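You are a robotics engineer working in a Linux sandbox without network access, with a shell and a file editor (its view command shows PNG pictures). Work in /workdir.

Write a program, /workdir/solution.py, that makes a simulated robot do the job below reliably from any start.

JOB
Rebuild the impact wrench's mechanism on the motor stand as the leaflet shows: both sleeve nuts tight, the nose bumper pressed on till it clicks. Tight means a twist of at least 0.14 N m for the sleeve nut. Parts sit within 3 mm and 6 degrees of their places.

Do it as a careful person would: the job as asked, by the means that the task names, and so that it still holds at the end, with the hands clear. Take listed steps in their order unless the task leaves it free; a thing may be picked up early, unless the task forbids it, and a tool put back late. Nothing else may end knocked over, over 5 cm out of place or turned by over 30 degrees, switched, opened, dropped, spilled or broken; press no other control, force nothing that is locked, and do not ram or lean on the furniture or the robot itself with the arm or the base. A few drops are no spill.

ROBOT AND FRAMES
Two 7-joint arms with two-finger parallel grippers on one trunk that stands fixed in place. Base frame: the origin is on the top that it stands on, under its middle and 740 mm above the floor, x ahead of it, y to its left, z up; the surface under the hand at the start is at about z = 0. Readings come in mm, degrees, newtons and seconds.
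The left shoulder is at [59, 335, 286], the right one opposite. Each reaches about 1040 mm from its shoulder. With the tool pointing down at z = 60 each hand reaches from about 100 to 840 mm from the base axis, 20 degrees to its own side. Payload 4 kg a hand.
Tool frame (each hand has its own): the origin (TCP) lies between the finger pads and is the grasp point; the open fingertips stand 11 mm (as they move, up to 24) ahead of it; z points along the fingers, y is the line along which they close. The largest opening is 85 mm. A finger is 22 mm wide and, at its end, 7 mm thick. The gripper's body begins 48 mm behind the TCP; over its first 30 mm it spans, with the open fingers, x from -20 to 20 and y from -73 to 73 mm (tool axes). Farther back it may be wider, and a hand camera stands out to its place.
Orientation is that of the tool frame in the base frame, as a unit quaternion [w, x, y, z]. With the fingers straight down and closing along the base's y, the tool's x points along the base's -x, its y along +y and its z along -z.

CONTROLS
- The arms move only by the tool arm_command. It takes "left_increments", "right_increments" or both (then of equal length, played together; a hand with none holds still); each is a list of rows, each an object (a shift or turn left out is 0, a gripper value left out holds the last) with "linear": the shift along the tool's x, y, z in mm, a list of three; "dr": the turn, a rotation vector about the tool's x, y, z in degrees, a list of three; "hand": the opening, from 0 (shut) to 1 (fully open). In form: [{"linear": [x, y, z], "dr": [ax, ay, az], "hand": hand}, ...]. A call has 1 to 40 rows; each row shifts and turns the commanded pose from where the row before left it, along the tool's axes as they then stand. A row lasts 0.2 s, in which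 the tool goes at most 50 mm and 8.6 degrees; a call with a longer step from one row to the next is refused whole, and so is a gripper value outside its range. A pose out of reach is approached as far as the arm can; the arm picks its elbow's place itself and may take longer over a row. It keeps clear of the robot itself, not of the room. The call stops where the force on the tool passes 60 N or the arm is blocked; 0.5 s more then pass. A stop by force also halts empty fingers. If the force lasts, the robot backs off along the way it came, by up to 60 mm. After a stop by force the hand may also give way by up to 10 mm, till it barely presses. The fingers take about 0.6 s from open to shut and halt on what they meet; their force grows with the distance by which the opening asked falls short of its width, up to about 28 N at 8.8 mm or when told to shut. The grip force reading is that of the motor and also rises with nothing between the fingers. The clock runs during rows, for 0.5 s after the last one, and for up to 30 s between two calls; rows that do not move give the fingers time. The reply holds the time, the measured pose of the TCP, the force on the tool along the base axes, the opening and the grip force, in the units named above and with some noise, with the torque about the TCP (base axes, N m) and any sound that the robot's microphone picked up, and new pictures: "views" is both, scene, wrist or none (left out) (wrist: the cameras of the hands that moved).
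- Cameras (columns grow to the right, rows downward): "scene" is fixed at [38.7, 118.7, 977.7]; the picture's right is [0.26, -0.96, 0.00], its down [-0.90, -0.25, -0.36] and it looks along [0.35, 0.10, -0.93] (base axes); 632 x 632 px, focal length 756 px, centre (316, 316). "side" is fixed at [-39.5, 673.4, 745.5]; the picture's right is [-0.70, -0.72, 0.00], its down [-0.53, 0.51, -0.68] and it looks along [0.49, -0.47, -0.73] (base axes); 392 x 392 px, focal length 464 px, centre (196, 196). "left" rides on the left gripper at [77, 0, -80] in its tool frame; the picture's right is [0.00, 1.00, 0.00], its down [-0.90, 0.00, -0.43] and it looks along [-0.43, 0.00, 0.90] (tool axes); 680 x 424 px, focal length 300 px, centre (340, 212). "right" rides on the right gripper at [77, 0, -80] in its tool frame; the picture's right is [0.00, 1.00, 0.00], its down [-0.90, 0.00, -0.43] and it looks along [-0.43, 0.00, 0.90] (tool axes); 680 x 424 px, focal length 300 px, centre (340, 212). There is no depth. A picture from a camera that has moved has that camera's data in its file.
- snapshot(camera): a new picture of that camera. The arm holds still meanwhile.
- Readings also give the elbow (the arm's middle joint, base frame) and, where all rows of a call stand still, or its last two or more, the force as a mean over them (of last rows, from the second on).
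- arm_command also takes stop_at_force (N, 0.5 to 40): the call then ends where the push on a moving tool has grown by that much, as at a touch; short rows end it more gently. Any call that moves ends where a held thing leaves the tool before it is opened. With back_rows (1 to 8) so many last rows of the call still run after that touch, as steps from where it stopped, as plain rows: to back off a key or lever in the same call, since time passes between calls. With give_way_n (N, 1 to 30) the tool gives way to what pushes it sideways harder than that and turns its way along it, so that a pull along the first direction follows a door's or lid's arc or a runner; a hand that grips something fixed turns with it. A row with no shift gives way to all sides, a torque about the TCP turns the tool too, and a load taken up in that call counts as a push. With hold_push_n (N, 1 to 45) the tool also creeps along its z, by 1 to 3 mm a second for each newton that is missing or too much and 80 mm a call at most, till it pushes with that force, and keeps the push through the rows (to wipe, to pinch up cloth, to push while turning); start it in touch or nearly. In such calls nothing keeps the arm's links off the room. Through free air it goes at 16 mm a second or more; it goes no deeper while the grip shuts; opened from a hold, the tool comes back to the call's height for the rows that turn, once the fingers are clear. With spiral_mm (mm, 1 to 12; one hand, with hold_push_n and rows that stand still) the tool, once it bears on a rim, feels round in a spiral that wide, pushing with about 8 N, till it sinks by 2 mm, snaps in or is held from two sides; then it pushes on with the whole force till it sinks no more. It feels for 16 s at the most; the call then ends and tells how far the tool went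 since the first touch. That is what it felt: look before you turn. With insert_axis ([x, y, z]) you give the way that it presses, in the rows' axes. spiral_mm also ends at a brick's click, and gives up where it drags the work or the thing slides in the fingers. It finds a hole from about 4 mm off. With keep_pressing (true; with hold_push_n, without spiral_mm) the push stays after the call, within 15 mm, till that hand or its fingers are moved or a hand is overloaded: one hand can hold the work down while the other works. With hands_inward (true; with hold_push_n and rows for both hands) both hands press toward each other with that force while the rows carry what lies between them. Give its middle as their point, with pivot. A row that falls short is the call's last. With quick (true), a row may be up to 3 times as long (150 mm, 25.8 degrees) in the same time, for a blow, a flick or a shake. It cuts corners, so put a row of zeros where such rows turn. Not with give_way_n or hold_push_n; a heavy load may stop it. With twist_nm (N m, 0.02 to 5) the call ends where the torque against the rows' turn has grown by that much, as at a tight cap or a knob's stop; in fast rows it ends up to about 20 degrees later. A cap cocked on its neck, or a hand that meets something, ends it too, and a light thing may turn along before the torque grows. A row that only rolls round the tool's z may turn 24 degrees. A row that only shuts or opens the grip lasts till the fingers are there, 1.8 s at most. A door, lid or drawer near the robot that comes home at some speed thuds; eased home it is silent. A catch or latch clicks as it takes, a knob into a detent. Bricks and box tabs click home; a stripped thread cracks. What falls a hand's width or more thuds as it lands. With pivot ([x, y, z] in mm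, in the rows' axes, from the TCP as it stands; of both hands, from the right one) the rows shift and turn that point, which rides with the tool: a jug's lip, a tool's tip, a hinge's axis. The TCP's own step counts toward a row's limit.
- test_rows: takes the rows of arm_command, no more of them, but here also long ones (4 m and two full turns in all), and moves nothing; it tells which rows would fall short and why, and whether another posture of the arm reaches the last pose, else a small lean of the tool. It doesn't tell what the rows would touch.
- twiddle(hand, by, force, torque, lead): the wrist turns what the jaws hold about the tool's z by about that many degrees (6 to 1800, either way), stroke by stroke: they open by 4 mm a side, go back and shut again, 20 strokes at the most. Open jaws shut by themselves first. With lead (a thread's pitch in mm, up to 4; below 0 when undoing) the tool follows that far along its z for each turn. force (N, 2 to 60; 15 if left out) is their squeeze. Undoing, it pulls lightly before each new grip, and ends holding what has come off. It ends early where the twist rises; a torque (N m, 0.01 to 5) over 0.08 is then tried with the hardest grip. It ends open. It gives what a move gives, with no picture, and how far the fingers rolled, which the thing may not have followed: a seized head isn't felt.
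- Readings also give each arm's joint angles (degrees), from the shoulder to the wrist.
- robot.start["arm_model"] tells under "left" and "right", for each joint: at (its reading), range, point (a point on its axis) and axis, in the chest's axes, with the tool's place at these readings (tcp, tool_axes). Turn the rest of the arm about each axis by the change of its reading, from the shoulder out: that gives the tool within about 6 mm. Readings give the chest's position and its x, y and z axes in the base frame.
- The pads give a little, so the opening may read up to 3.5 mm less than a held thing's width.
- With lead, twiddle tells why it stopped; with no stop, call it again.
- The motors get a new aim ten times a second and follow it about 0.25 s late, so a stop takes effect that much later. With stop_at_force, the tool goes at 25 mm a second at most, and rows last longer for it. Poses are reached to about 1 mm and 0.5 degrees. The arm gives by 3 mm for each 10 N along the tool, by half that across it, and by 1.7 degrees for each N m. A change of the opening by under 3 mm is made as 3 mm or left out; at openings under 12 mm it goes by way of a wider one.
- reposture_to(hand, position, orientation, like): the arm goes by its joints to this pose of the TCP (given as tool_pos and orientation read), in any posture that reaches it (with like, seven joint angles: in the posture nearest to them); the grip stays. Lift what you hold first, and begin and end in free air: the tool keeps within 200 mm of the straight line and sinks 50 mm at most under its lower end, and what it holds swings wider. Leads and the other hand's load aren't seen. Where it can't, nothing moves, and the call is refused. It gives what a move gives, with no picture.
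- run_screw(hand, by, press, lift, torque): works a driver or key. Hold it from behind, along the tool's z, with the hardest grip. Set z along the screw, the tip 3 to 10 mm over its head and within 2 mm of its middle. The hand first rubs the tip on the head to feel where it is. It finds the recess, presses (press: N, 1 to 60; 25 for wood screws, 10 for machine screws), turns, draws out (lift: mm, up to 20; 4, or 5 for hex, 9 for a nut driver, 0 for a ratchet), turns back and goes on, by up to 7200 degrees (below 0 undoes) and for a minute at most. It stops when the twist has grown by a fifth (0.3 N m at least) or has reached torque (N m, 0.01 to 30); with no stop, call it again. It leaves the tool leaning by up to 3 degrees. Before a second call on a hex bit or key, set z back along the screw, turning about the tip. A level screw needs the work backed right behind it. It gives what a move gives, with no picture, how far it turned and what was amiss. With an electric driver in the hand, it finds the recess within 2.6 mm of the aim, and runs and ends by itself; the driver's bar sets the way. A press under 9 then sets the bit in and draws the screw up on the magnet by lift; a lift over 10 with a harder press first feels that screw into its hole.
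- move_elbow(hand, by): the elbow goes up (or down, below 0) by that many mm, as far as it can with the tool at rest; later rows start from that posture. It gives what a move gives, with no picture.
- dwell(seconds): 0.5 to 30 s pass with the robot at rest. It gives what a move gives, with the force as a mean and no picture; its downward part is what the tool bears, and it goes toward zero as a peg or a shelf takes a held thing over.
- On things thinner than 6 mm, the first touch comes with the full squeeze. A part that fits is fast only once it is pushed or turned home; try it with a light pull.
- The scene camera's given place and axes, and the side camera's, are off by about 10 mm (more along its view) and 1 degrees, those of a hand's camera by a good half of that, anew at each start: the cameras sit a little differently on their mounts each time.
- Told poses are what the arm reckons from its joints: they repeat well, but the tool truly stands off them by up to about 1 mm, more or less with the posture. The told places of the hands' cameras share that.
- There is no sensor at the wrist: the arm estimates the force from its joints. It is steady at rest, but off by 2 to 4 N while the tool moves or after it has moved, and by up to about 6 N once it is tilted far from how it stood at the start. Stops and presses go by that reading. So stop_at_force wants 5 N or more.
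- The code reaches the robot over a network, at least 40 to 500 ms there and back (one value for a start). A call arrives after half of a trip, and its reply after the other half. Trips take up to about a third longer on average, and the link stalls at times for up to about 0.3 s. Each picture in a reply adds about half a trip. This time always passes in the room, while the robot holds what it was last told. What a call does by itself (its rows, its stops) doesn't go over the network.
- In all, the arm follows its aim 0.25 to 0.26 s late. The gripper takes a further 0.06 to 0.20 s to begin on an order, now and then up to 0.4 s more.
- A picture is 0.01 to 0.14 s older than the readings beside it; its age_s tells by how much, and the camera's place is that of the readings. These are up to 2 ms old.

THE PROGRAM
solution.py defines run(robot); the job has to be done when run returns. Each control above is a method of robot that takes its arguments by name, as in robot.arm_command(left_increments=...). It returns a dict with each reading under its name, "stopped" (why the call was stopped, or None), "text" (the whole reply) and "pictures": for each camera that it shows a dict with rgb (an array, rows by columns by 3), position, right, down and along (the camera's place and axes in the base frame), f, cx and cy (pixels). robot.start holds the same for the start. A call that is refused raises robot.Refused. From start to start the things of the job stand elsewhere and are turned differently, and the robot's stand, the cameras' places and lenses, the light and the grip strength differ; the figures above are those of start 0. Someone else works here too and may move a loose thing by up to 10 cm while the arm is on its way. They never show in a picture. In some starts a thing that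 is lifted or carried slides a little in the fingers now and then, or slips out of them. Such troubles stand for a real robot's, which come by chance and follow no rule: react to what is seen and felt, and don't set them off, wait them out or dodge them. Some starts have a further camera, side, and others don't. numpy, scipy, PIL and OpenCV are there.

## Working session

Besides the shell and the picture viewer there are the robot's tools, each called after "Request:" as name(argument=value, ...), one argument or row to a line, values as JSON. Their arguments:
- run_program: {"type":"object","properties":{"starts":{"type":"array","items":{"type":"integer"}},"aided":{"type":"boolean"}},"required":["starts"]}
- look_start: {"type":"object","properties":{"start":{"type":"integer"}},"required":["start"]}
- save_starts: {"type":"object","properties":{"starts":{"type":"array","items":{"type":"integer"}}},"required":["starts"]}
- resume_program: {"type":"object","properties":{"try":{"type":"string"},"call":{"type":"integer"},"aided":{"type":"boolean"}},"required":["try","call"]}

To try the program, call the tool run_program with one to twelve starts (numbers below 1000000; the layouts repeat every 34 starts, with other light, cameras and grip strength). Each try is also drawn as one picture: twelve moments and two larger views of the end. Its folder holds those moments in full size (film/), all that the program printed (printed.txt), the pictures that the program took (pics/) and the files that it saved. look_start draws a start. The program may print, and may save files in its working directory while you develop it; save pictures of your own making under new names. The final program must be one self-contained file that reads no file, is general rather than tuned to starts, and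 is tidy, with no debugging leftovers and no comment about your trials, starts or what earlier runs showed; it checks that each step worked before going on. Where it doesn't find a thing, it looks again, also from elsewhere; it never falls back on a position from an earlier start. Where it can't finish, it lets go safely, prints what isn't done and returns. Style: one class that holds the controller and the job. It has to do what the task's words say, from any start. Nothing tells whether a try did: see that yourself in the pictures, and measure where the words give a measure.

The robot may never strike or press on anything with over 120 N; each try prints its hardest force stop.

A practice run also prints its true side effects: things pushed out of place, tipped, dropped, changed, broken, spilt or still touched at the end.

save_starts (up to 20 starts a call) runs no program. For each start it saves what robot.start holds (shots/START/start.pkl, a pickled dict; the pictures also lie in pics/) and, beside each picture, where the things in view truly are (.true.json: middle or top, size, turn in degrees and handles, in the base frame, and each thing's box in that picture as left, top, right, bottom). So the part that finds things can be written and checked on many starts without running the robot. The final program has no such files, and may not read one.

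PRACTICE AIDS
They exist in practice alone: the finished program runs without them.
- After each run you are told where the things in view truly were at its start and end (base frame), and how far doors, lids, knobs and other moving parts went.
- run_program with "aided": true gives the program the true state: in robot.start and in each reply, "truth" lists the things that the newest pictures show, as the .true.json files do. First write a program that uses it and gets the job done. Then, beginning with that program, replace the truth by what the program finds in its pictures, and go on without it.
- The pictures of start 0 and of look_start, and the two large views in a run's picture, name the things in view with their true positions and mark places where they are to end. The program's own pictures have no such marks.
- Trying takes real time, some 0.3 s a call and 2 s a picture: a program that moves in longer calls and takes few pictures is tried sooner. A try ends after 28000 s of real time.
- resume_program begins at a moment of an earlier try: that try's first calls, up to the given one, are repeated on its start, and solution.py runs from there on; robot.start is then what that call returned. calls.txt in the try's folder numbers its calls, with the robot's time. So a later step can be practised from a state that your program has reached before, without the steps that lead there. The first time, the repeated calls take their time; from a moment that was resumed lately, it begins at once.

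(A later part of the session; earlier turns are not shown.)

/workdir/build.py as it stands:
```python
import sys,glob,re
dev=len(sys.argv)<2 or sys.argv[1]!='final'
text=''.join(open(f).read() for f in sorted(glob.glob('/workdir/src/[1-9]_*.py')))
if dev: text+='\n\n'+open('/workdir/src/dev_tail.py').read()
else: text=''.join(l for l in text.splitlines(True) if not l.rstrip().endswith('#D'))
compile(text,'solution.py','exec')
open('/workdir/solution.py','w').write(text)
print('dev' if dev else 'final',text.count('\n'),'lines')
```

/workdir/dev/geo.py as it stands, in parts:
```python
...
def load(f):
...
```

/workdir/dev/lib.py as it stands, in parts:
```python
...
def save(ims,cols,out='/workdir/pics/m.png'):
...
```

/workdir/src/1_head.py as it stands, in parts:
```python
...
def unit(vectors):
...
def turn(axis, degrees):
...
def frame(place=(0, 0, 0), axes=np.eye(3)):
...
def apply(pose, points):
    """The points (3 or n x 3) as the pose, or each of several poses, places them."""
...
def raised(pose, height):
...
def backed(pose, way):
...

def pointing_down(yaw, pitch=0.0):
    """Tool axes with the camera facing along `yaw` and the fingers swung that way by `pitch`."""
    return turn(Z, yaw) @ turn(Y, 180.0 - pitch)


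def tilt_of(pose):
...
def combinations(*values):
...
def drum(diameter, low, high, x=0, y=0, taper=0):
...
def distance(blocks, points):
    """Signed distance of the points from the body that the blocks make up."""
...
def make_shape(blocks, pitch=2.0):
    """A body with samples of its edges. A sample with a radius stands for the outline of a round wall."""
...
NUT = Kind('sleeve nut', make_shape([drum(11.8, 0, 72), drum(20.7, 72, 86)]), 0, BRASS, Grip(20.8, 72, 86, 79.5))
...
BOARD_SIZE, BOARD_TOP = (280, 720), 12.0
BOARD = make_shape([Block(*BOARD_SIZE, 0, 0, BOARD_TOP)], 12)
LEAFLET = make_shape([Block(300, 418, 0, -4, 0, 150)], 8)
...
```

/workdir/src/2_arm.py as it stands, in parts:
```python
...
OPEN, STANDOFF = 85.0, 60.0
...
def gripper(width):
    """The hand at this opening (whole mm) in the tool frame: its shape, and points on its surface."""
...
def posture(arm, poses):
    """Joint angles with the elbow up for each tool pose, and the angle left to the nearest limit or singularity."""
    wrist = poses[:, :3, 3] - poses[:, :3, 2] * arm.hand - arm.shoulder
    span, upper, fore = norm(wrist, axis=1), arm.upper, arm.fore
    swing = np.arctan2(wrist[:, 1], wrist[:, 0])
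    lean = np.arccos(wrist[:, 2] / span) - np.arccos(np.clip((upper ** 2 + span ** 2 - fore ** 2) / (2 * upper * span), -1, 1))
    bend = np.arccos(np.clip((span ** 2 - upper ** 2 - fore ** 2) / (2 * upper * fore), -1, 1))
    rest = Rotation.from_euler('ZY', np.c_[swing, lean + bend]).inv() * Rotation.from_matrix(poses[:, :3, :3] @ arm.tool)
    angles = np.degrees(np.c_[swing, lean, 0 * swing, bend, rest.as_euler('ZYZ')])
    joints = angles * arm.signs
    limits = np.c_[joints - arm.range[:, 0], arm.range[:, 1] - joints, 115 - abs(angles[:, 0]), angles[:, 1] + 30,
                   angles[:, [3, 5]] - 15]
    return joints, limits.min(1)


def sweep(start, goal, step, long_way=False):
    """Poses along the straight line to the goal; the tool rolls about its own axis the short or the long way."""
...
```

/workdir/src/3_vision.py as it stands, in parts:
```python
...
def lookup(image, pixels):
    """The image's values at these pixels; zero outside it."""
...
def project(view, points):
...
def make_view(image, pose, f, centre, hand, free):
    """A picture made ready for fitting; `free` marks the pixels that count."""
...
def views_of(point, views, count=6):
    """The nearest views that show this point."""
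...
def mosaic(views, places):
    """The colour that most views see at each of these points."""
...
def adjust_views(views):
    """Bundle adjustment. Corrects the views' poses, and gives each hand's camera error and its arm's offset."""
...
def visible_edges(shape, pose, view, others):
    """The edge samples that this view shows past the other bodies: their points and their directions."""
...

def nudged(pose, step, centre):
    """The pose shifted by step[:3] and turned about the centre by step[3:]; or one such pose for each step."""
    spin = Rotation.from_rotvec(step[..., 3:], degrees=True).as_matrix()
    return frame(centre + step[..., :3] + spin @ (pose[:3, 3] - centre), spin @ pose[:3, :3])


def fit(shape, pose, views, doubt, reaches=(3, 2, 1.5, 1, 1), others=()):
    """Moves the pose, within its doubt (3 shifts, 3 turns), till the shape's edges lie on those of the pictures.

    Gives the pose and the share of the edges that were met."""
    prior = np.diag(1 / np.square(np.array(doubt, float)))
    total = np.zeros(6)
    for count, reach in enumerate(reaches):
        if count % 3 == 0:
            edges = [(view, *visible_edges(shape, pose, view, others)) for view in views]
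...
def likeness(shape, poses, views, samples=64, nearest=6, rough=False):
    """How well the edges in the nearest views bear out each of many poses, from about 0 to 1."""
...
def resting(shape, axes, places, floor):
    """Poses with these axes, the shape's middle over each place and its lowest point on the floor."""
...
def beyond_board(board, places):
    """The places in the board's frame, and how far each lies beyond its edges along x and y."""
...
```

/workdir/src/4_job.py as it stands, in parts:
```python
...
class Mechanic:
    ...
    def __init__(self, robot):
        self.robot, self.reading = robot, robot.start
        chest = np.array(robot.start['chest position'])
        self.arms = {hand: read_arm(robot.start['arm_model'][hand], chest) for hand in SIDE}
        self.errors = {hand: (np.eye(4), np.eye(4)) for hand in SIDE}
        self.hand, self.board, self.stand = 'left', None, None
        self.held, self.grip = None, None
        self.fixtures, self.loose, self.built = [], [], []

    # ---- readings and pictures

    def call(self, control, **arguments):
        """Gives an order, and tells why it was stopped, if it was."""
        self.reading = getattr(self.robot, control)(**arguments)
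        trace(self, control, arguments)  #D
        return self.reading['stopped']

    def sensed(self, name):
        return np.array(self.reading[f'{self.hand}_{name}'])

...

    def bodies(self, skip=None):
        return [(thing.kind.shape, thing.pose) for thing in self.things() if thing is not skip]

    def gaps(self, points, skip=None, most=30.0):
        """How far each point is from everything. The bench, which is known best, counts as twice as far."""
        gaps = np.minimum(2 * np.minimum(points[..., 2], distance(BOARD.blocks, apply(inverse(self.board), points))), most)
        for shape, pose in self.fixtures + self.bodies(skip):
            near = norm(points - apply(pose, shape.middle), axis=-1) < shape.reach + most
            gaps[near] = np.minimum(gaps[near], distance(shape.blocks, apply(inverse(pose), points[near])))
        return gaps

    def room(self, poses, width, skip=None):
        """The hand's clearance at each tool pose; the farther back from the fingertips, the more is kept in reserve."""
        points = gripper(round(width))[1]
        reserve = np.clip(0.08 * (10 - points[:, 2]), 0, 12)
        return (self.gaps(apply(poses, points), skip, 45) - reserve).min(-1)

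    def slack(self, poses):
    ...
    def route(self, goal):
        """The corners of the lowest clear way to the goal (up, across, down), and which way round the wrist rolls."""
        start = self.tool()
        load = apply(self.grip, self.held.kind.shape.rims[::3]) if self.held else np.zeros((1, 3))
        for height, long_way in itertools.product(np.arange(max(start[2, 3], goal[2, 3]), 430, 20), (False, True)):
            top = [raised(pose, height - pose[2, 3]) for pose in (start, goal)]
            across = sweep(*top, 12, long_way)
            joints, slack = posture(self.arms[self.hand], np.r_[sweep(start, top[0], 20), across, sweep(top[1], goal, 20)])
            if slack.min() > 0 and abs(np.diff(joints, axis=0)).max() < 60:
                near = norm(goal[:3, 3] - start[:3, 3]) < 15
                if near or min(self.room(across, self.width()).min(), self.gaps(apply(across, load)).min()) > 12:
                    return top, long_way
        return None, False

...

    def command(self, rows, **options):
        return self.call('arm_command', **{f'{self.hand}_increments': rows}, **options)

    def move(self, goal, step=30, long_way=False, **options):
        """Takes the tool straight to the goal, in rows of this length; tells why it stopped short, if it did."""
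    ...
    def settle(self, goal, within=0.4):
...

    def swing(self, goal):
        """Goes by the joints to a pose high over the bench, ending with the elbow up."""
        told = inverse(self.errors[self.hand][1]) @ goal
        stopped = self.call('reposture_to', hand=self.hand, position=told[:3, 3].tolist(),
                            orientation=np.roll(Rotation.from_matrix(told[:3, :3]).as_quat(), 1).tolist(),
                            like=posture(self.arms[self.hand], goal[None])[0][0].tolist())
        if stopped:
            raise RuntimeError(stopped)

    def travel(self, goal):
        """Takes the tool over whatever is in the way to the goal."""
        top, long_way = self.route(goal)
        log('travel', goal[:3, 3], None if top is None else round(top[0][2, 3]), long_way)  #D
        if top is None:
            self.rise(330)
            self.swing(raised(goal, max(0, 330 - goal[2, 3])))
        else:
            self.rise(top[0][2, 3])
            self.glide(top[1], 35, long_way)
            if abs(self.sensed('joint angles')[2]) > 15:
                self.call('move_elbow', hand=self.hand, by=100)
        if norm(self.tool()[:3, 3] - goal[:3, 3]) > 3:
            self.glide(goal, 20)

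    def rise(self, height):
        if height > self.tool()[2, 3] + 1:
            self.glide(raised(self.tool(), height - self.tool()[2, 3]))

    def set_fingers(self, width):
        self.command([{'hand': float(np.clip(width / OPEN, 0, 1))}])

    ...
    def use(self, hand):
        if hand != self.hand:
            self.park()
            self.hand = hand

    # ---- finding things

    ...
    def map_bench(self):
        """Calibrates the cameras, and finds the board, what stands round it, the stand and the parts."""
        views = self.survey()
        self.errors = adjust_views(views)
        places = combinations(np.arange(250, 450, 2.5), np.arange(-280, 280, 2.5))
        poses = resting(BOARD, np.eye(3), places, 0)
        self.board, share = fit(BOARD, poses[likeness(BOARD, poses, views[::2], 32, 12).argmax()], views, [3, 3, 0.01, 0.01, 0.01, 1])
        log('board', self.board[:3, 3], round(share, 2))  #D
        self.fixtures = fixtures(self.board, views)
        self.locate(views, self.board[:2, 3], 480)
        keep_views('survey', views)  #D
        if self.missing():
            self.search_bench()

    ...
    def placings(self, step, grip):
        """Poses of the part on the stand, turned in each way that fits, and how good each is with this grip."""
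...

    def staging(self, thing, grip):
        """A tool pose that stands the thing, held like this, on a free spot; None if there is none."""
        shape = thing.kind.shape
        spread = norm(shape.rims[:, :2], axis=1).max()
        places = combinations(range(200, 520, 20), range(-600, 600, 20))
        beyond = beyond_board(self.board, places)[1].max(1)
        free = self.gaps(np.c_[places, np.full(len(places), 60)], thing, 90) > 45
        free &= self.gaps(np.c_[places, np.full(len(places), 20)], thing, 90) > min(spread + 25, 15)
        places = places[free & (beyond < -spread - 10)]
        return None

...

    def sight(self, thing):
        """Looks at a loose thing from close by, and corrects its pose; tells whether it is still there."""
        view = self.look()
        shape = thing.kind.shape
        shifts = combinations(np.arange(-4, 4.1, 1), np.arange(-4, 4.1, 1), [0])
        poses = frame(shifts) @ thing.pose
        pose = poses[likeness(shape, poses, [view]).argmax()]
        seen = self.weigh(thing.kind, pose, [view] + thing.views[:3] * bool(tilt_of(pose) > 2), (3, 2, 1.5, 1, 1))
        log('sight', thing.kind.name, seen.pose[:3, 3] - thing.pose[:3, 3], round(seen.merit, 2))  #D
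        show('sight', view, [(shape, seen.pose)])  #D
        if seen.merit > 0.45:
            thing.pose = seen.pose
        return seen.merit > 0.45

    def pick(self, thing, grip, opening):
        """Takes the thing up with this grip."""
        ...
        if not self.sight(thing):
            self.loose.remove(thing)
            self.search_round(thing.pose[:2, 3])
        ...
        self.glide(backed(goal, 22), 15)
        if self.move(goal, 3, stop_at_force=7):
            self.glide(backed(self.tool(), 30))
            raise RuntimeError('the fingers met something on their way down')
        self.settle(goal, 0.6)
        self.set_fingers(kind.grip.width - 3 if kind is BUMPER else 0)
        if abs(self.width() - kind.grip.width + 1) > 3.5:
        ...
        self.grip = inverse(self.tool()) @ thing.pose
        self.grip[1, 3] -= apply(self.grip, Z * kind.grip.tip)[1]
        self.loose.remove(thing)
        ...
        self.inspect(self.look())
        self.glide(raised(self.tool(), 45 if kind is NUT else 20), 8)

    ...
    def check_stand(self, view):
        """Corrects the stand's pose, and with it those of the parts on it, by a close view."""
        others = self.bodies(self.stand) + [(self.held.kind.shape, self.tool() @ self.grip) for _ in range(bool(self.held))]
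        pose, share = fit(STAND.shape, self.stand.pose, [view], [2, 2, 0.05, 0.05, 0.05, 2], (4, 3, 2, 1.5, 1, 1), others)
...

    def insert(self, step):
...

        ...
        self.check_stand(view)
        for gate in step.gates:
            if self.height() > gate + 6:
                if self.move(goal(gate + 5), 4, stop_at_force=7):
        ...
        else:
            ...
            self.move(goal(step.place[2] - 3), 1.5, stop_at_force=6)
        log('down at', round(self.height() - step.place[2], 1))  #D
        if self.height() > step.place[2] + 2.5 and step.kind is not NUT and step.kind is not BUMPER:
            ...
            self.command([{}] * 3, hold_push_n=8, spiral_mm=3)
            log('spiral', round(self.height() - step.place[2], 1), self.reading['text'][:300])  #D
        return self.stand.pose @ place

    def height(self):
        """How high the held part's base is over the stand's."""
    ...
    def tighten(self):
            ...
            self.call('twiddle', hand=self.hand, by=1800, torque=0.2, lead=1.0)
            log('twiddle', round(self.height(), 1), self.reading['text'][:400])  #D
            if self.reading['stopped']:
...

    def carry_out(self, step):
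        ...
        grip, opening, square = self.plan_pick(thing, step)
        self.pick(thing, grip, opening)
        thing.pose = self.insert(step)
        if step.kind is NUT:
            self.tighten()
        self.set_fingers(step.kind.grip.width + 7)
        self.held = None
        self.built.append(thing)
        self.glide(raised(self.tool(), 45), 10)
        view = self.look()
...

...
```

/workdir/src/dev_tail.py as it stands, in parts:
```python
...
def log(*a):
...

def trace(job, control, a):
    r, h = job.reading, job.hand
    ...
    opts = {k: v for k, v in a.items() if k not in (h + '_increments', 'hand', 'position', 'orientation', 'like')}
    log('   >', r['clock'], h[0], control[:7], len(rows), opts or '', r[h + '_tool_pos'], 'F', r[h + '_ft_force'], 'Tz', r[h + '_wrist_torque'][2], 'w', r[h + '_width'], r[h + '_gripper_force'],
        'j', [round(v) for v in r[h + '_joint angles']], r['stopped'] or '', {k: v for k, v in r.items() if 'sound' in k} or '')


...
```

```bash
cd /workdir; python3 - <<'E'
p='/workdir/src/4_job.py'; s=open(p).read()
def rep(a,b,n=1):
    global s
    assert a in s,a
    s=s.replace(a,b)
def between(a,b,new):
    global s
    i=s.index(a); j=s.index(b,i); s=s[:i]+new+s[j:]
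s=s.replace('self.grip ','self.hold ').replace('self.grip)','self.hold)').replace('self.grip[','self.hold[').replace('self.grip,','self.hold,')
rep("        self.fixtures, self.loose, self.built = [], [], []\n","        self.fixtures, self.loose, self.built = [], [], []\n        self.aim = self.tool()\n")
between("    def call(self","    def sensed",'''    def call(self, control, aim=None, **arguments):
        """Gives an order, keeps track of the pose that the arm aims at, and tells why it was stopped, if it was."""
        self.reading = getattr(self.robot, control)(**arguments)
        stopped, tool = self.reading['stopped'], self.tool()
        trace(self, control, arguments, aim)  #D
        if stopped or aim is None or norm(tool[:3, 3] - aim[:3, 3]) > 3:
            self.aim = tool
        else:
            self.aim = nudged(aim, 0.1 * difference(tool, aim), aim[:3, 3])
        return stopped

''')
between("    def gaps(self","    def room",'''    def gaps(self, points, skip=None, most=30.0):
        """How far each point is from everything but the bench."""
        gaps = np.full(points.shape[:-1], most)
        for shape, pose in self.fixtures + self.bodies(skip):
            near = norm(points - apply(pose, shape.middle), axis=-1) < shape.reach + most
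            gaps[near] = np.minimum(gaps[near], distance(shape.blocks, apply(inverse(pose), points[near])))
        return gaps

    def clearance(self, points, skip=None):
        """How far each point is from everything. The bench, which is known best, counts as twice as far."""
        bench = np.minimum(points[..., 2], distance(BOARD.blocks, apply(inverse(self.board), points)))
        return np.minimum(2 * bench, self.gaps(points, skip, 45.0))

''')
rep("(self.gaps(apply(poses, points), skip, 45) - reserve)","(self.clearance(apply(poses, points), skip) - reserve)")
rep("self.gaps(apply(across, load)).min()","self.clearance(apply(across, load)).min()")
rep("        start = self.tool()\n","        start = self.aim\n")
between("    def command(self","    def swing",'''    def command(self, rows, aim=None, **options):
        return self.call('arm_command', aim, **{f'{self.hand}_increments': rows}, **options)

    def follow(self, poses, **options):
        """Takes the tool through these poses, a row for each; tells why it stopped short, if it did."""
        for first in range(0, len(poses), 40):
            some = poses[first:first + 40]
            rows = [{'linear': row[:3, 3].tolist(), 'dr': Rotation.from_matrix(row[:3, :3]).as_rotvec(degrees=True).tolist()}
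                    for row in inverse(np.r_[[self.aim], some[:-1]]) @ some]
            stopped = self.command(rows, some[-1], **options)
            if stopped:
                return stopped
        return None

    def glide(self, goal, step=30, long_way=False):
        """A straight move through free air, which nothing should stop."""
        stopped = self.follow(sweep(self.aim, goal, step, long_way))
        if stopped:
            raise RuntimeError(stopped)

    def feel(self, goal, step):
        """A slow, straight move that ends at a touch; tells whether it did."""
        return bool(self.follow(sweep(self.aim, goal, step), stop_at_force=7))

''')
rep("self.call('reposture_to', hand","self.call('reposture_to', goal, hand")
rep("""            if abs(self.sensed('joint angles')[2]) > 15:
                self.call('move_elbow', hand=self.hand, by=100)
        if norm(self.tool()[:3, 3] - goal[:3, 3]) > 3:""","""            if abs(self.sensed('joint angles')[2]) > 30:
                self.call('move_elbow', self.aim, hand=self.hand, by=100)
        if norm(self.aim[:3, 3] - goal[:3, 3]) > 1:""")
rep("""        if height > self.tool()[2, 3] + 1:
            self.glide(raised(self.tool(), height - self.tool()[2, 3]))""","""        if height > self.aim[2, 3] + 1:
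            self.glide(raised(self.aim, height - self.aim[2, 3]))""")
rep("self.command([{'hand': float(np.clip(width / OPEN, 0, 1))}])","self.command([{'hand': float(np.clip(width / OPEN, 0, 1))}], self.aim)")
rep("            self.hand = hand\n","            self.hand = hand\n            self.aim = self.tool()\n")
rep("        self.errors = adjust_views(views)\n","        self.errors = adjust_views(views)\n        self.aim = self.errors[self.hand][1] @ self.aim\n")
rep("    def bodies(self","""    def forget(self, thing):
        self.loose = [other for other in self.loose if other is not thing]

    def bodies(self""")
s=s.replace("self.loose.remove(thing)","self.forget(thing)")
between("    def staging(self","    def sight",'''    def free_spots(self, thing):
        """Roomy places on the board or table, in easy reach, where the thing could stand; the best first."""
        spread = norm(thing.kind.shape.rims[:, :2], axis=1).max()
        places = combinations(range(200, 520, 20), range(-600, 600, 20))
        beyond = beyond_board(self.board, places)[1].max(1)
        spots = np.c_[places, BOARD_TOP * (beyond < 0)]
        free = np.minimum(self.gaps(spots + 5 * Z, thing, 90.0) - spread, 55)
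        reach = self.slack(frame(spots + 20 * Z, pointing_down(0)))
        keep = ((beyond < -spread - 12) | (beyond > spread + 35)) & (free > 20) & (reach > 8)
        return spots[keep][np.argsort((0.08 * norm(places - thing.pose[:2, 3], axis=1) - free)[keep])[:8]]

    def staging(self, thing, grip):
        """A tool pose that stands the thing, held like this, on a free spot; None if there is none.

        The thing may be let go leaning a little, to spare the hand some of its tilt."""
        shape, width = thing.kind.shape, thing.kind.grip.width
        hinge = unit(np.cross(grip[:3, 2], -Z))
        for lean, spot in itertools.product((0, 8, 15), self.free_spots(thing)):
            tools = np.array([resting(shape, turn(Z, yaw) @ turn(hinge, lean), spot[None, :2], spot[2])[0] for yaw in range(0, 360, 20)]) @ grip
            slack = np.minimum(self.slack(tools), self.slack(raised(tools, 80)))
            if slack.max() > 10:
                tools, slack = tools[slack > 10], slack[slack > 10]
                room = np.minimum.reduce([self.room(backed(tools, way), width + 8, thing) for way in (0, 30)])
                if room.max() > 3:
                    return tools[np.argmax(np.minimum(room, 10) + 0.02 * slack)]
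        return None

    def plan_pick(self, thing, step):
        """The best way to take the thing: the tool pose in its frame, the opening, and whether the grip is square."""
        width = thing.kind.grip.width
        for square in (True, False)[int(tilt_of(thing.pose) > 2):]:
            grips, rows = self.grips(thing, square)
            tools = thing.pose @ grips
            slack = np.minimum.reduce([self.slack(backed(tools, way)) for way in (0, STANDOFF)] + [self.slack(raised(tools, 50))])
            keep = (slack > 3) & (tools[:, 2, 2] < -0.5)
            keep[keep] = distance(thing.kind.shape.blocks, apply(grips[keep], gripper(round(width + 4))[1])).min(1, initial=9) > 0.7
            grips, rows, tools, slack = grips[keep], rows[keep], tools[keep], slack[keep]
            for opening in (width + 12, width + 7) * bool(len(grips)):
                room = np.minimum.reduce([self.room(tools, width, thing)] + [self.room(backed(tools, way), opening, thing) for way in (0, 15, STANDOFF)])
                merit = np.minimum(room, 8) + 0.05 * np.minimum(slack, 40) - 0.03 * abs(rows[:, 1]) - 0.15 * abs(rows[:, 2]) * (not square)
                if square and thing.kind.period:
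                    merit += [self.placings(step, grip)[1].max() for grip in grips]
                for k in np.argsort(-np.where(room > 2.5, merit, -99))[:30]:
                    if room[k] > 2.5 and merit[k] > 0 and (square or self.staging(thing, grips[k]) is not None):
                        log('plan', thing.kind.name, self.hand, rows[k], round(room[k], 1), round(slack[k]), round(merit[k], 1))  #D
                        return grips[k], opening, square
        return None

    def set_down(self):
        """Stands the held thing on a free spot, and lets go."""
        thing, shape = self.held, self.held.kind.shape
        goal = self.staging(thing, inverse(self.hold))
        if goal is None:
            raise RuntimeError('there is no free spot to put it down')
        self.travel(raised(goal, 12))
        self.feel(raised(goal, -6), 1.5)
        pose = goal @ self.hold
        self.set_fingers(thing.kind.grip.width + 8)
        place = apply(pose, shape.middle)[None, :2]
        upright = Rotation.align_vectors([Z], [pose[:3, 2]])[0].as_matrix() @ pose[:3, :3]
        thing.pose = resting(shape, upright, place, BOARD_TOP * (beyond_board(self.board, place)[1].max() < 0))[0]
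        self.held = None
        self.loose.append(thing)
        self.glide(backed(self.aim, 35), 8)

''')
rep("""        if self.move(goal, 3, stop_at_force=7):
            self.glide(backed(self.tool(), 30))""","""        if self.feel(goal, 3):
            self.glide(backed(self.aim, 30))""")
rep("        self.settle(goal, 0.6)\n","")
rep("self.glide(raised(self.tool(), 45 if kind is NUT else 20), 8)","self.glide(raised(self.aim, 45 if kind is NUT else 20), 8)")
between("        for gate in step.gates:\n            if self.height()","        log('down at'",'''        heights = [step.gates[0] + 7]
        while heights[-1] > step.place[2] - 3:
            heights.append(heights[-1] - (1.5 if any(-3 < heights[-1] - gate < 7 for gate in (*step.gates, step.place[2])) else 4))
        self.follow(np.array([goal(height) for height in heights]), stop_at_force=7)
''')
rep("self.reading['text'][:300]","self.reading['stopped']")
rep("self.reading['text'][:400]","[line for line in self.reading['text'].splitlines() if not line.startswith(('left_', 'right_', 'chest', 'clock'))]")
rep("""        self.pick(thing, grip, opening)
""","""        self.pick(thing, grip, opening)
        if not square:
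            self.set_down()
            grip, opening, square = self.plan_pick(thing, step)
            self.pick(thing, grip, opening)
""")
rep("self.glide(raised(self.tool(), 45), 10)","self.glide(raised(self.aim, 45), 10)")
open(p,'w').write(s)
p='/workdir/src/2_arm.py'; s=open(p).read()
rep("angles[:, [3, 5]] - 15]","angles[:, 3] - 15, angles[:, 5] - 5]")
open(p,'w').write(s)
p='/workdir/src/3_vision.py'; s=open(p).read()
i=s.index('def nudged'); j=s.index('def fit(')
nud=s[i:j]; s=s[:i]+s[j:]
open(p,'w').write(s)
p='/workdir/src/1_head.py'; s=open(p).read()
rep("def pointing_down",nud+'''def difference(pose, other):
    """The shift and the turn that lead from the other pose to this one."""
    return np.r_[pose[:3, 3] - other[:3, 3], Rotation.from_matrix(pose[:3, :3] @ other[:3, :3].T).as_rotvec(degrees=True)]


def pointing_down''')
open(p,'w').write(s)
p='/workdir/src/dev_tail.py'; s=open(p).read()
rep("def trace(job, control, a):","def trace(job, control, a, aim):")
rep("opts or '', r[h + '_tool_pos'], 'F'","opts or '', job.tool()[:3, 3].round(1), '' if aim is None else difference(job.tool(), aim).round(1), 'F'")
open(p,'w').write(s)
E
python3 build.py; grep -n "self.grip\b" src/4_job.py
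```

```text
dev 1144 lines
```

Request:
run_program(
  starts=[9],
)

```text
start 9: the program ran to its end; ended at 320 s after 178 calls; force stops 0; side effects: none; picture: runs/013_start9/film.png
truly, at the start (base frame, mm): motor stand middle [381.0, -36.0, 57.0], turned -90.0 degrees; sun gear middle [213.0, 126.0, 6.0], turned 112.0 degrees; planet gear middle [375.0, 243.0, 18.0], turned 112.0 degrees; planet gear middle [327.0, 304.0, 18.0], turned 127.0 degrees; planet gear middle [255.0, 236.0, 18.0], turned -123.0 degrees; ring gear middle [350.0, 83.0, 18.0], turned 96.0 degrees; cam shaft middle [330.0, 192.0, 43.0], turned -122.0 degrees; spring seat middle [161.0, 152.0, 7.0], turned 85.0 degrees; hammer spring middle [484.0, -105.0, 23.0], turned 36.0 degrees; impact hammer middle [464.0, 141.0, 26.0], turned -42.0 degrees; square drive anvil middle [355.0, -366.0, 37.0], turned 24.0 degrees; bronze bushing middle [303.0, -389.0, 18.0], turned 66.0 degrees; hammer case middle [446.0, -226.0, 60.0], turned -90.0 degrees; sleeve nut middle [358.0, -176.0, 55.0], turned -90.0 degrees; sleeve nut middle [358.0, -246.0, 55.0], turned -90.0 degrees; nose bumper middle [123.0, -108.0, 7.0], turned 117.0 degrees
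truly, at the end (base frame, mm): motor stand middle [381.0, -36.0, 57.0], turned -90.0 degrees; planet gear middle [374.0, -48.0, 88.0], turned -106.0 degrees; planet gear middle [374.0, -23.0, 88.0], turned 159.0 degrees; planet gear middle [395.0, -36.0, 88.0], turned -62.0 degrees; ring gear middle [381.0, -36.0, 88.0], turned 112.0 degrees; cam shaft middle [308.0, 95.0, 25.0], turned 163.0 degrees; spring seat middle [161.0, 152.0, 7.0], turned 85.0 degrees; hammer spring middle [484.0, -105.0, 23.0], turned 36.0 degrees; impact hammer middle [464.0, 141.0, 26.0], turned -42.0 degrees; square drive anvil middle [355.0, -366.0, 37.0], turned 24.0 degrees; bronze bushing middle [303.0, -389.0, 18.0], turned 66.0 degrees; hammer case middle [446.0, -226.0, 60.0], turned -90.0 degrees; sleeve nut middle [358.0, -176.0, 55.0], turned -90.0 degrees; sleeve nut middle [358.0, -246.0, 55.0], turned -90.0 degrees; nose bumper middle [123.0, -108.0, 7.0], turned 117.0 degrees; impact wrench parts board middle [366.0, -36.0, 13.0], turned -90.0 degrees

    self.carry_out(step)
    ~~~~~~~~~~~~~~^^^^^^
  File "solution.py", line 1078, in carry_out
    thing.pose = self.insert(step)
                 ~~~~~~~~~~~^^^^^^
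  File "solution.py", line 1041, in insert
    self.travel(goal(step.gates[0] + 30))
    ~~~~~~~~~~~^^^^^^^^^^^^^^^^^^^^^^^^^^
  File "solution.py", line 746, in travel
    self.glide(top[1], 35, long_way)
    ~~~~~~~~~~^^^^^^^^^^^^^^^^^^^^^^
  File "solution.py", line 722, in glide
    raise RuntimeError(stopped)
RuntimeError: stopped in row 7 (left hand): the held thing left the tool; the commanded pose is now the measured one
```

```bash
cd /workdir; grep -v "^   >\|^  look\|^  pic\|^found" runs/013_start9/log.txt | cut -c1-170 | head -70; grep "^   >" runs/013_start9/log.txt | tail -9 | cut -c1-250;  grep "stop_at" runs/013_start9/log.txt | grep stopped | head -3
```

```text
calibration 5203 -0.61 [-1.25 -1.91  4.02  1.29  0.33 -4.61  0.94 -1.04  0.17] [ 5.08  4.9   9.68  2.86 -2.5   4.9  -0.95  1.04 -0.18]
board [365.69 -37.15  -0.  ] 0.54
leaflet [166.  -4.   0.]
pins [0.74 0.01]

===== sun gear
plan sun gear left [180.  12.   6.   8.   3.] 7.9 11 7.2
travel [224.03 125.61  89.14] 240 False
sight sun gear [0.49 0.31 0.  ] 0.95
in hand [ 7.41  0.13 29.2 ] [-0.54  0.13 -0.  ] 0.36 loose [-0.2   0.13 -0.47] [ 0.02 -0.14 -0.2 ] 0.37
travel [259.33 120.8   54.1 ] 54 False
plan sun gear left [330.   0.   8.   4.   0.] 8.0 11 8.6
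travel [262.74 112.48 100.75] 101 False
sight sun gear [-0.37  0.84  0.  ] 0.78
in hand [ 6.92 -0.08 28.33] [-0.86 -0.08 -0.  ] 0.29 loose [-0.66 -0.03 -0.48] [ 0.04 -1.51 -0.05] 0.29
placing 0 1.0
travel [377.13 -42.13 158.27] 158 False
in hand [ 6.85  0.03 28.33] [-0.08  0.12  0.  ] 0.26 loose [-0.33  0.16  0.22] [-0.19 -0.52 -0.09] 0.29
stand [380.7  -36.49  11.92] [ 0.2  -0.32 -0.  ] -90.09 0.6
down at 0.3
sits [-0.06  0.28 -0.25] 0.39

===== planet gear
plan planet gear left [150.  12.   6.   8.   3.] 8.1 8 7.1
travel [264.4  229.88 101.17] 156 False
sight planet gear [ 0.52 -0.14  0.  ] 0.85
in hand [ 6.8   0.08 29.58] [-0.43  0.07  0.  ] 0.28 loose [-0.24  0.14  0.02] [ 0.05  1.85 -0.17] 0.31
travel [259.71 120.38  54.35] 62 False
plan planet gear left [120.    0.    0.    3.5   0. ] 7.0 10 7.5
travel [260.   120.   100.19] 100 False
sight planet gear [-0.26  1.15 -0.  ] 0.85
in hand [-0.07  0.13 28.26] [0.02 0.15 0.  ] 0.28 loose [0.1  0.12 0.05] [0.1  0.65 0.01] 0.28
placing 150 3.5
travel [395.32 -36.26 158.17] 158 False
in hand [-0.03  0.15 28.26] [ 0.04  0.02 -0.  ] 0.37 loose [ 0.54  0.04 -0.19] [ 0.08  1.8  -0.02] 0.45
stand [380.57 -36.5   11.92] [-0.13 -0.01 -0.  ] -89.9 0.37
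down at -0.1
sits [ 0.39 -0.51 -0.33] 0.53

===== planet gear
plan planet gear left [270.    0.    0.    3.5   0. ] 7.0 6 7.3
travel [326.95 303.51 100.17] 153 False
sight planet gear [-0.29 -0.39  0.  ] 0.83
in hand [-0.83  0.05 28.97] [-0.67  0.05 -0.  ] 0.28 loose [-0.7   0.07 -0.04] [ 0.02 -0.3  -0.01] 0.29
placing 120 3.6
travel [372.84 -23.25 158.89] 159 False
in hand [-0.8  -0.07 28.97] [ 0.03 -0.12  0.  ] 0.31 loose [-0.17 -0.12  0.15] [ 0.02 -0.54 -0.02] 0.35
stand [380.59 -36.14  11.91] [ 0.01  0.36 -0.  ] -90.02 0.49
down at 0.2
sits [ 0.11  0.5  -0.22] 0.38

===== planet gear
plan planet gear left [110.    0.    0.    3.5   0. ] 7.0 15 7.8
travel [374.72 242.6  100.18] 156 True
sight planet gear [ 0.75  0.08 -0.  ] 0.79
in hand [ 0.9   0.2  27.77] [-0.24  0.2  -0.  ] 0.27 loose [ 0.07  0.16 -0.12] [ 0.06  1.41 -0.  ] 0.27
placing -140 3.4
travel [372.72 -49.43 157.68] 158 False
in hand [ 0.88  0.23 27.77] [-0.02  0.03  0.  ] 0.34 loose [-0.32  0.06  0.23] [ 0.01 -0.57 -0.06] 0.35
stand [380.72 -36.52  11.91] [ 0.14 -0.38 -0.  ] -90.04 0.58
down at -0.3
sits [-0.2   0.86 -0.23] 0.42

===== ring gear
plan ring gear left [80.   0.   0.   3.5  0. ] 6.9 21 7.9
travel [349.59  82.47  95.91] 152 False
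sight ring gear [ 0.27 -0.1  -0.01] 0.85
in hand [ 0.19  0.01 24.02] [-0.22  0.02  0.  ] 0.17 loose [-0.41  0.21  0.54] [ 0.02  0.49 -0.02] 0.3
placing 105 3.8
travel [380.78 -36.42 153.93] 154 False
   > 306.9 l arm_com 13  [330.1 190.9 146.8] [ 0.4 -0.5 -0.5 -0.1  0.   0.1] F [0.0, -2.9, -1.1] Tz -0.06 w 25.9 0.0 j [-16, 22, -55, 125, 26, 45, 127]  
   > 308.9 l move_el 0 {'by': 100} [329.8 191.  146.5] [ 0.1 -0.4 -0.7 -0.1  0.1  0.1] F [-1.2, -1.2, -0.1] Tz -0.09 w 25.9 0.2 j [5, 15, -26, 125, 10, 41, 144]  
   > 309.7 l arm_com 1  [329.3 190.8 130. ] [-0.4 -0.6 -0.7 -0.1  0.2  0.1] F [-0.7, -1.4, -0.8] Tz -0.11 w 25.9 0.0 j [8, 17, -23, 127, 11, 38, 143]  
   > 311.3 l arm_com 3  [329.9 191.7  92. ] [ 0.2 -0.1 -0.7  0.   0.5  0. ] F [-1.2, -1.0, 0.0] Tz -0.15 w 25.9 0.1 j [11, 23, -20, 130, 15, 30, 138]  
   > 313.6 l arm_com 8 {'stop_at_force': 7} [329.2 191.6  71.4] [-0.5 -0.2  0.7 -0.1  0.3  0. ] F [0.4, -1.5, -0.1] Tz -0.18 w 25.9 0.1 j [13, 26, -18, 131, 18, 25, 136]  
   > 314.7 l arm_com 1  [329.3 191.5  71.4] [-0.3 -0.3  0.6  0.  -0.   0. ] F [-0.6, -0.8, -0.5] Tz -0.19 w 13.6 23.9 j [14, 26, -17, 131, 18, 25, 135]  
   > 316.2 l arm_com 3  [329.7 191.5  92. ] [ 0.1 -0.3  1.1  0.  -0.1  0. ] F [-0.6, -0.5, -1.5] Tz -0.15 w 13.6 0.1 j [11, 23, -20, 130, 16, 29, 137]  
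   > 317.8 l arm_com 4  [329.4 191.4 189.7] [-0.2 -0.4  0.3  0.  -0.   0.1] F [-1.2, -1.1, -2.2] Tz -0.28 w 6.7 23.5 j [3, 10, -27, 121, 6, 50, 147]  
   > 319.8 l arm_com 7  [379.3 -37.1 190.2] [-0.2 -0.2  0.8  0.1  0.1  0. ] F [-0.4, -1.3, -0.6] Tz -0.2 w 0.0 18.8 j [36, 32, -20, 88, 11, 62, 91] stopped in row 7 (left hand): the held thing left the tool; the commanded pose is now the measured one
   > 143.9 l arm_com 12 {'stop_at_force': 7} [259.  120.3  41.9] [-0.3 -0.5  5.7  0.1 -0.2  0.3] F [0.2, -0.4, 1.4] Tz 0.1 w 12.0 23.7 j [30, 36, -20, 124, 17, 36, -24] stopped in row 11 (left hand): the force on the tool changed by as much as was asked; the commanded pose now lies on the row's line, as far along as the tool got 
   > 170.0 l arm_com 17 {'stop_at_force': 7} [377.4 -42.2 110.6] [ 0.2  0.1  4.3 -0.1  0.3  0. ] F [-1.0, -2.5, 1.1] Tz -0.19 w 11.5 24.4 j [54, 36, 7, 94, -6, 50, -104] stopped in row 17 (left hand): the force on the tool changed by as much as was asked; the commanded pose now lies on the row's line, as far along as the tool got 
   > 193.1 l arm_com 12 {'stop_at_force': 7} [259.7 121.1  42.6] [ 0.   0.7  6.2  0.  -0.5  0. ] F [-1.2, -0.3, 1.4] Tz -0.16 w 15.7 23.8 j [39, 34, -11, 124, 12, 35, -10] stopped in row 11 (left hand): the force on the tool changed by as much as was asked; the commanded pose now lies on the row's line, as far along as the tool got 
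```

View /workdir/runs/013_start9/film.png

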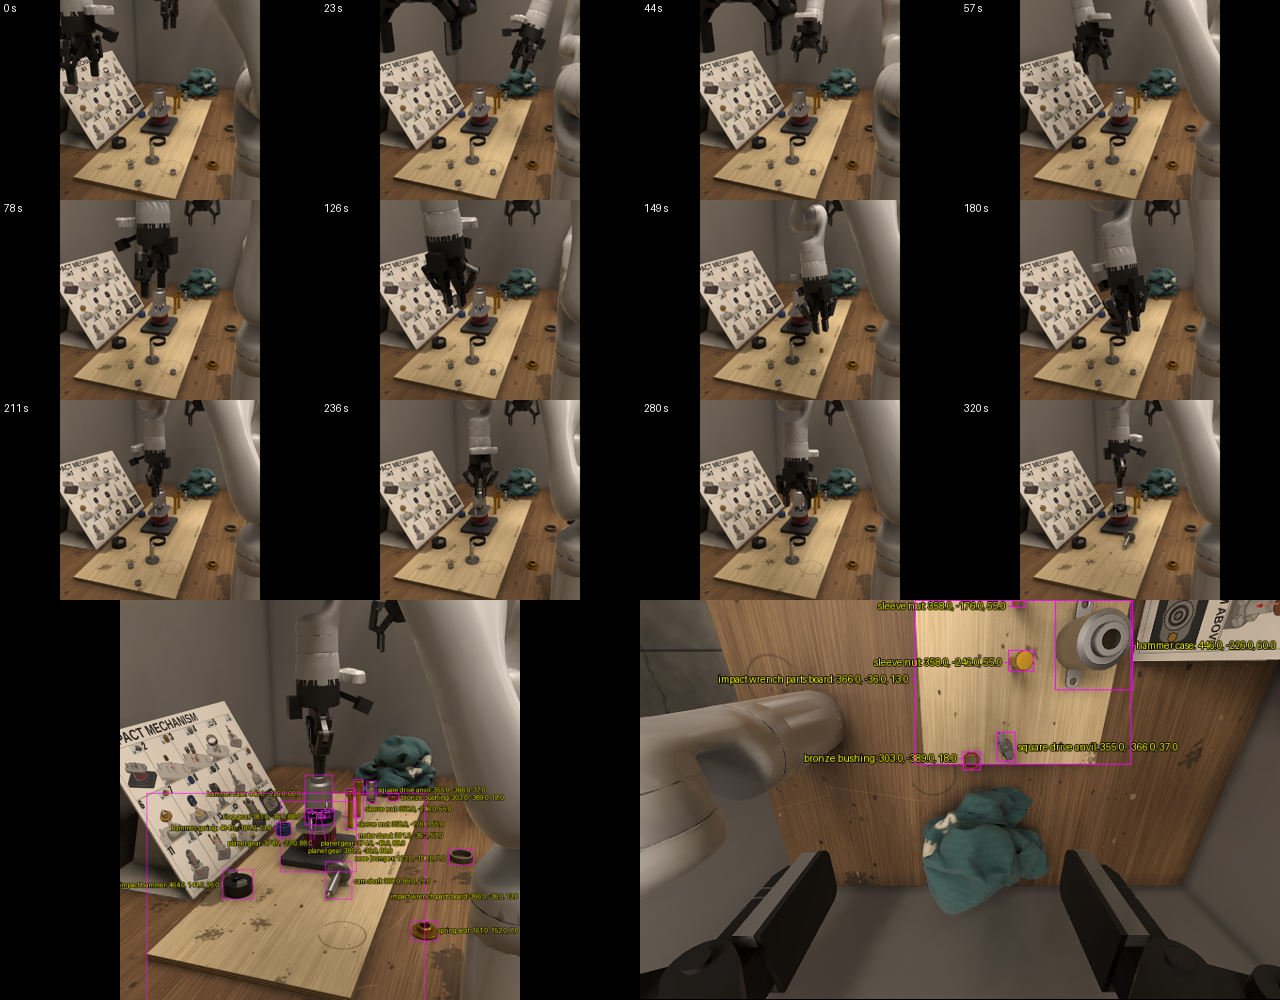

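```bash
cd /workdir/dev; cat >> lib.py <<'E'
def old_survey(d):
    V=[]
    P,mounts,spots=pickle.load(open(d+'/ba.pk','rb'))
    for h in('right','left'):
        for k in range(12):
            c=pickle.load(open(f'{d}/{h}{k}.pkl','rb'))['pic']
            free=np.zeros((424,680),np.float32); free[3:-3,3:-3]=1; free[262:,:250]=0; free[262:,430:]=0
            V.append(make_view(np.float32(c['rgb'])/255,P[len(V)],300.4,np.array([339.5,211.5]),h,free))
    return V,pickle.load(open(d+'/det.pk','rb'))[0]
DIRS=sorted(glob.glob('/workdir/runs/009_*')+glob.glob('/workdir/runs/010_*'),key=lambda d:int(d.split('start')[1]))
def unslim(D): return make_view(np.float32(D['rgb'])/255,D['pose'],D['f'],D['centre'],D['hand'],np.float32(D['free']))
E
cat > cl.py <<'E'
from lib import *
ims=[]
for d in DIRS:
    V,board=old_survey(d)
    xs,ys,zs=np.arange(0,750,10),np.arange(-640,640,10)+board[1,3],np.arange(15,200,15)
    P=combinations(xs,ys,zs); seen=0;green=0
    for v in V:
        px=project(v,P); f=lookup(v.free,px)>.99; c=lookup(v.image,px)
        seen=seen+f; green=green+f*(c[:,1]>1.0*c[:,0])
    occ=((seen>=3)&(green>=.85*seen)).reshape(len(xs),len(ys),-1)
    H=(occ*zs).max(2); im=np.uint8(np.dstack([H*1.2,H*1.2+40*(H>0),(seen.reshape(occ.shape)[...,0]>=3)*80]))
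    im=cv2.resize(im[::-1,::-1],None,fx=2.5,fy=2.5,interpolation=cv2.INTER_NEAREST)
    to=lambda x,y:(int((ys[-1]-y)/4),int((xs[-1]-x)/4))
    cv2.rectangle(im,to(board[0,3]-140,board[1,3]-360),to(board[0,3]+140,board[1,3]+360),(255,0,0),1)
    poses = frame(board[:3, 3] + combinations(np.arange(150, 180, 2), np.arange(-130, 130, 2), [0]), turn(Y, -60))
    sc=likeness(LEAFLET, poses, V, 64, 12); print(d[-7:],poses[sc.argmax(),:3,3]-board[:3,3],sc.max().round(2),H.max())
    ims.append(im)
save(ims,4)
E
python3 cl.py
```

```text
_start0 [166.  -4.   0.] 0.67 195
_start1 [168.  80.   0.] 0.62 195
_start3 [164. -12.   0.] 0.54 195
_start9 [166.  -4.   0.] 0.6 195
start10 [164.  34.   0.] 0.5 195
start11 [166.  -4.   0.] 0.63 195
start13 [170.  12.   0.] 0.62 195
start14 [166.  -6.   0.] 0.64 195
start17 [174.  16.   0.] 0.63 195
start22 [166.  -4.   0.] 0.64 195
start29 [172. -10.   0.] 0.65 195
start32 [172.  20.   0.] 0.6 195
```

View /workdir/pics/m.png

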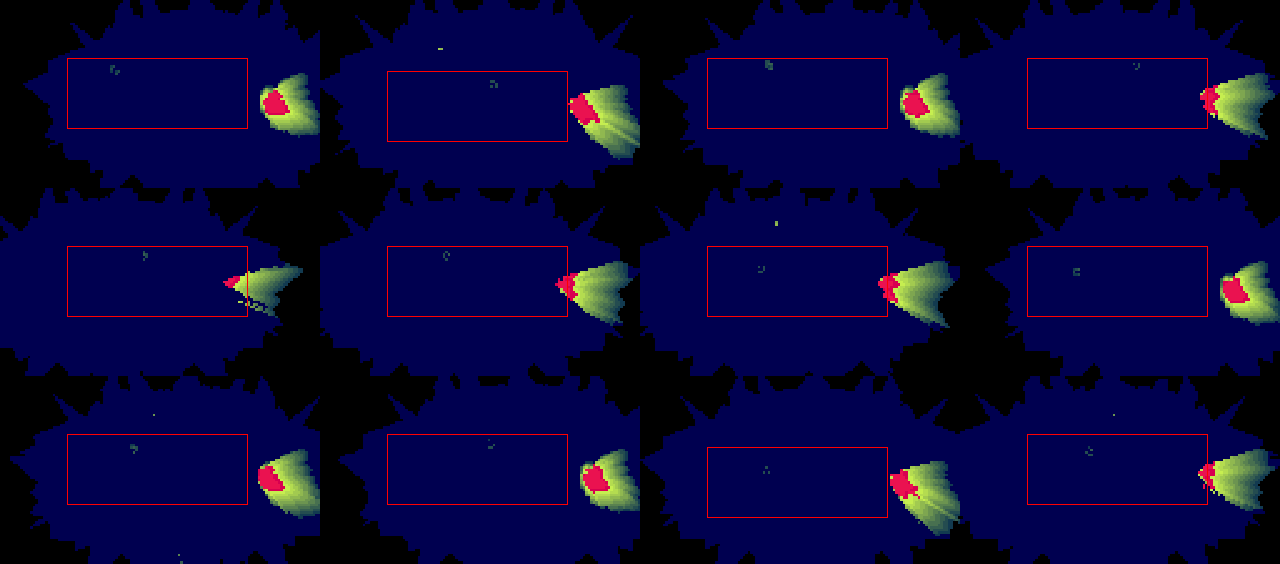

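```bash
cd /workdir/dev; cat > cl.py <<'E'
from lib import *
ims=[]
for d in DIRS:
    V,board=old_survey(d); out=[]
    for z in (20,40,60,80):
        P=board[:3,3]+combinations(range(-300,300,10),range(-700,700,10),[z])
        c=mosaic(V,P); P=P[(c[:,1]>c[:,0])&(c[:,0]<2)]
        m=np.median(P,0); out.append((m-board[:3,3])[:2].round()); 
        if z==60: cen=m
    print(d[-7:],len(P),out)
    s=make_shape([drum(200,0,50),drum(200,50,120,taper=-45)],6)
    for v in views_of(cen,V,24)[:8:7]:
        l,_=visible_edges(s,frame(cen*[1,1,0]),v,()); im=(v.image**.7*255).astype(np.uint8)
        for u in project(v,l+cen*[1,1,0]): cv2.circle(im,(int(u[0]),int(u[1])),2,(255,0,0),-1)
        ims.append(cv2.resize(im,None,fx=.33,fy=.33,interpolation=cv2.INTER_AREA))
save(ims,6)
E
python3 cl.py
```

```text
_start0 337 [array([ -60., -530.]), array([ -50., -520.]), array([ -50., -510.]), array([ -50., -500.])]
_start1 436 [array([ -80., -540.]), array([ -70., -530.]), array([ -60., -510.]), array([ -50., -490.])]
_start3 345 [array([ -60., -530.]), array([ -60., -520.]), array([ -50., -510.]), array([ -50., -500.])]
_start9 408 [array([ -60., -560.]), array([ -60., -550.]), array([ -60., -530.]), array([ -50., -500.])]
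start10 470 [array([ -50., -560.]), array([ -50., -550.]), array([ -50., -530.]), array([ -50., -500.])]
start11 448 [array([ -60., -560.]), array([ -60., -545.]), array([ -60., -520.]), array([ -50., -495.])]
start13 415 [array([ -60., -560.]), array([ -60., -550.]), array([ -60., -530.]), array([ -50., -500.])]
start14 331 [array([ -60., -530.]), array([ -55., -520.]), array([ -50., -510.]), array([ -50., -500.])]
start17 379 [array([ -60., -540.]), array([ -60., -520.]), array([ -50., -510.]), array([ -50., -500.])]
start22 369 [array([ -60., -520.]), array([ -60., -510.]), array([ -50., -500.]), array([ -50., -490.])]
start29 382 [array([ -70., -550.]), array([ -70., -530.]), array([ -60., -520.]), array([ -50., -500.])]
start32 412 [array([ -50., -560.]), array([ -60., -550.]), array([ -60., -530.]), array([ -50., -500.])]
```

View /workdir/pics/m.png

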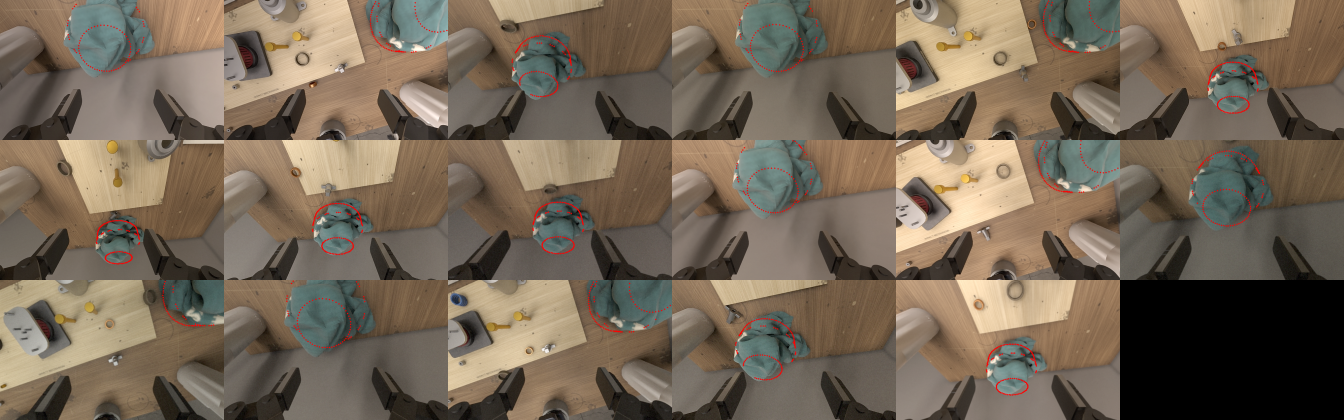

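```bash
cd /workdir/dev; cat > cl.py <<'E'
from lib import *
A=[]
for d in DIRS:
    P,m,S=pickle.load(open(d+'/ba.pk','rb')); board=pickle.load(open(d+'/det.pk','rb'))[0]
    S=S-board[:3,3]-[-50,-498,0]; A.append(S[(norm(S[:,:2],axis=1)<150)&(S[:,2]>6)&(S[:,1]>-112)&(S[:,1]<125)])
A=np.vstack(A); print(len(A))
for z in range(10,170,15):
    B=A[(A[:,2]>=z)&(A[:,2]<z+15)]
    if len(B)>2: print(z,len(B),np.percentile(B[:,0],[2,98]).round(),np.percentile(B[:,1],[2,98]).round(),np.percentile(norm(B[:,:2],axis=1),[50,95]).round())
E
python3 cl.py
```

```text
75
10 10 [-65. 126.] [-26. 113.] [ 94. 139.]
40 4 [34. 86.] [11. 78.] [87. 88.]
55 19 [-56.  81.] [-24.  68.] [77. 83.]
70 3 [-76.  59.] [-30.  66.] [69. 85.]
100 5 [-66.  36.] [32. 37.] [73. 73.]
115 9 [10. 42.] [-6. 35.] [40. 44.]
130 13 [-18.  38.] [-38.  42.] [34. 44.]
```

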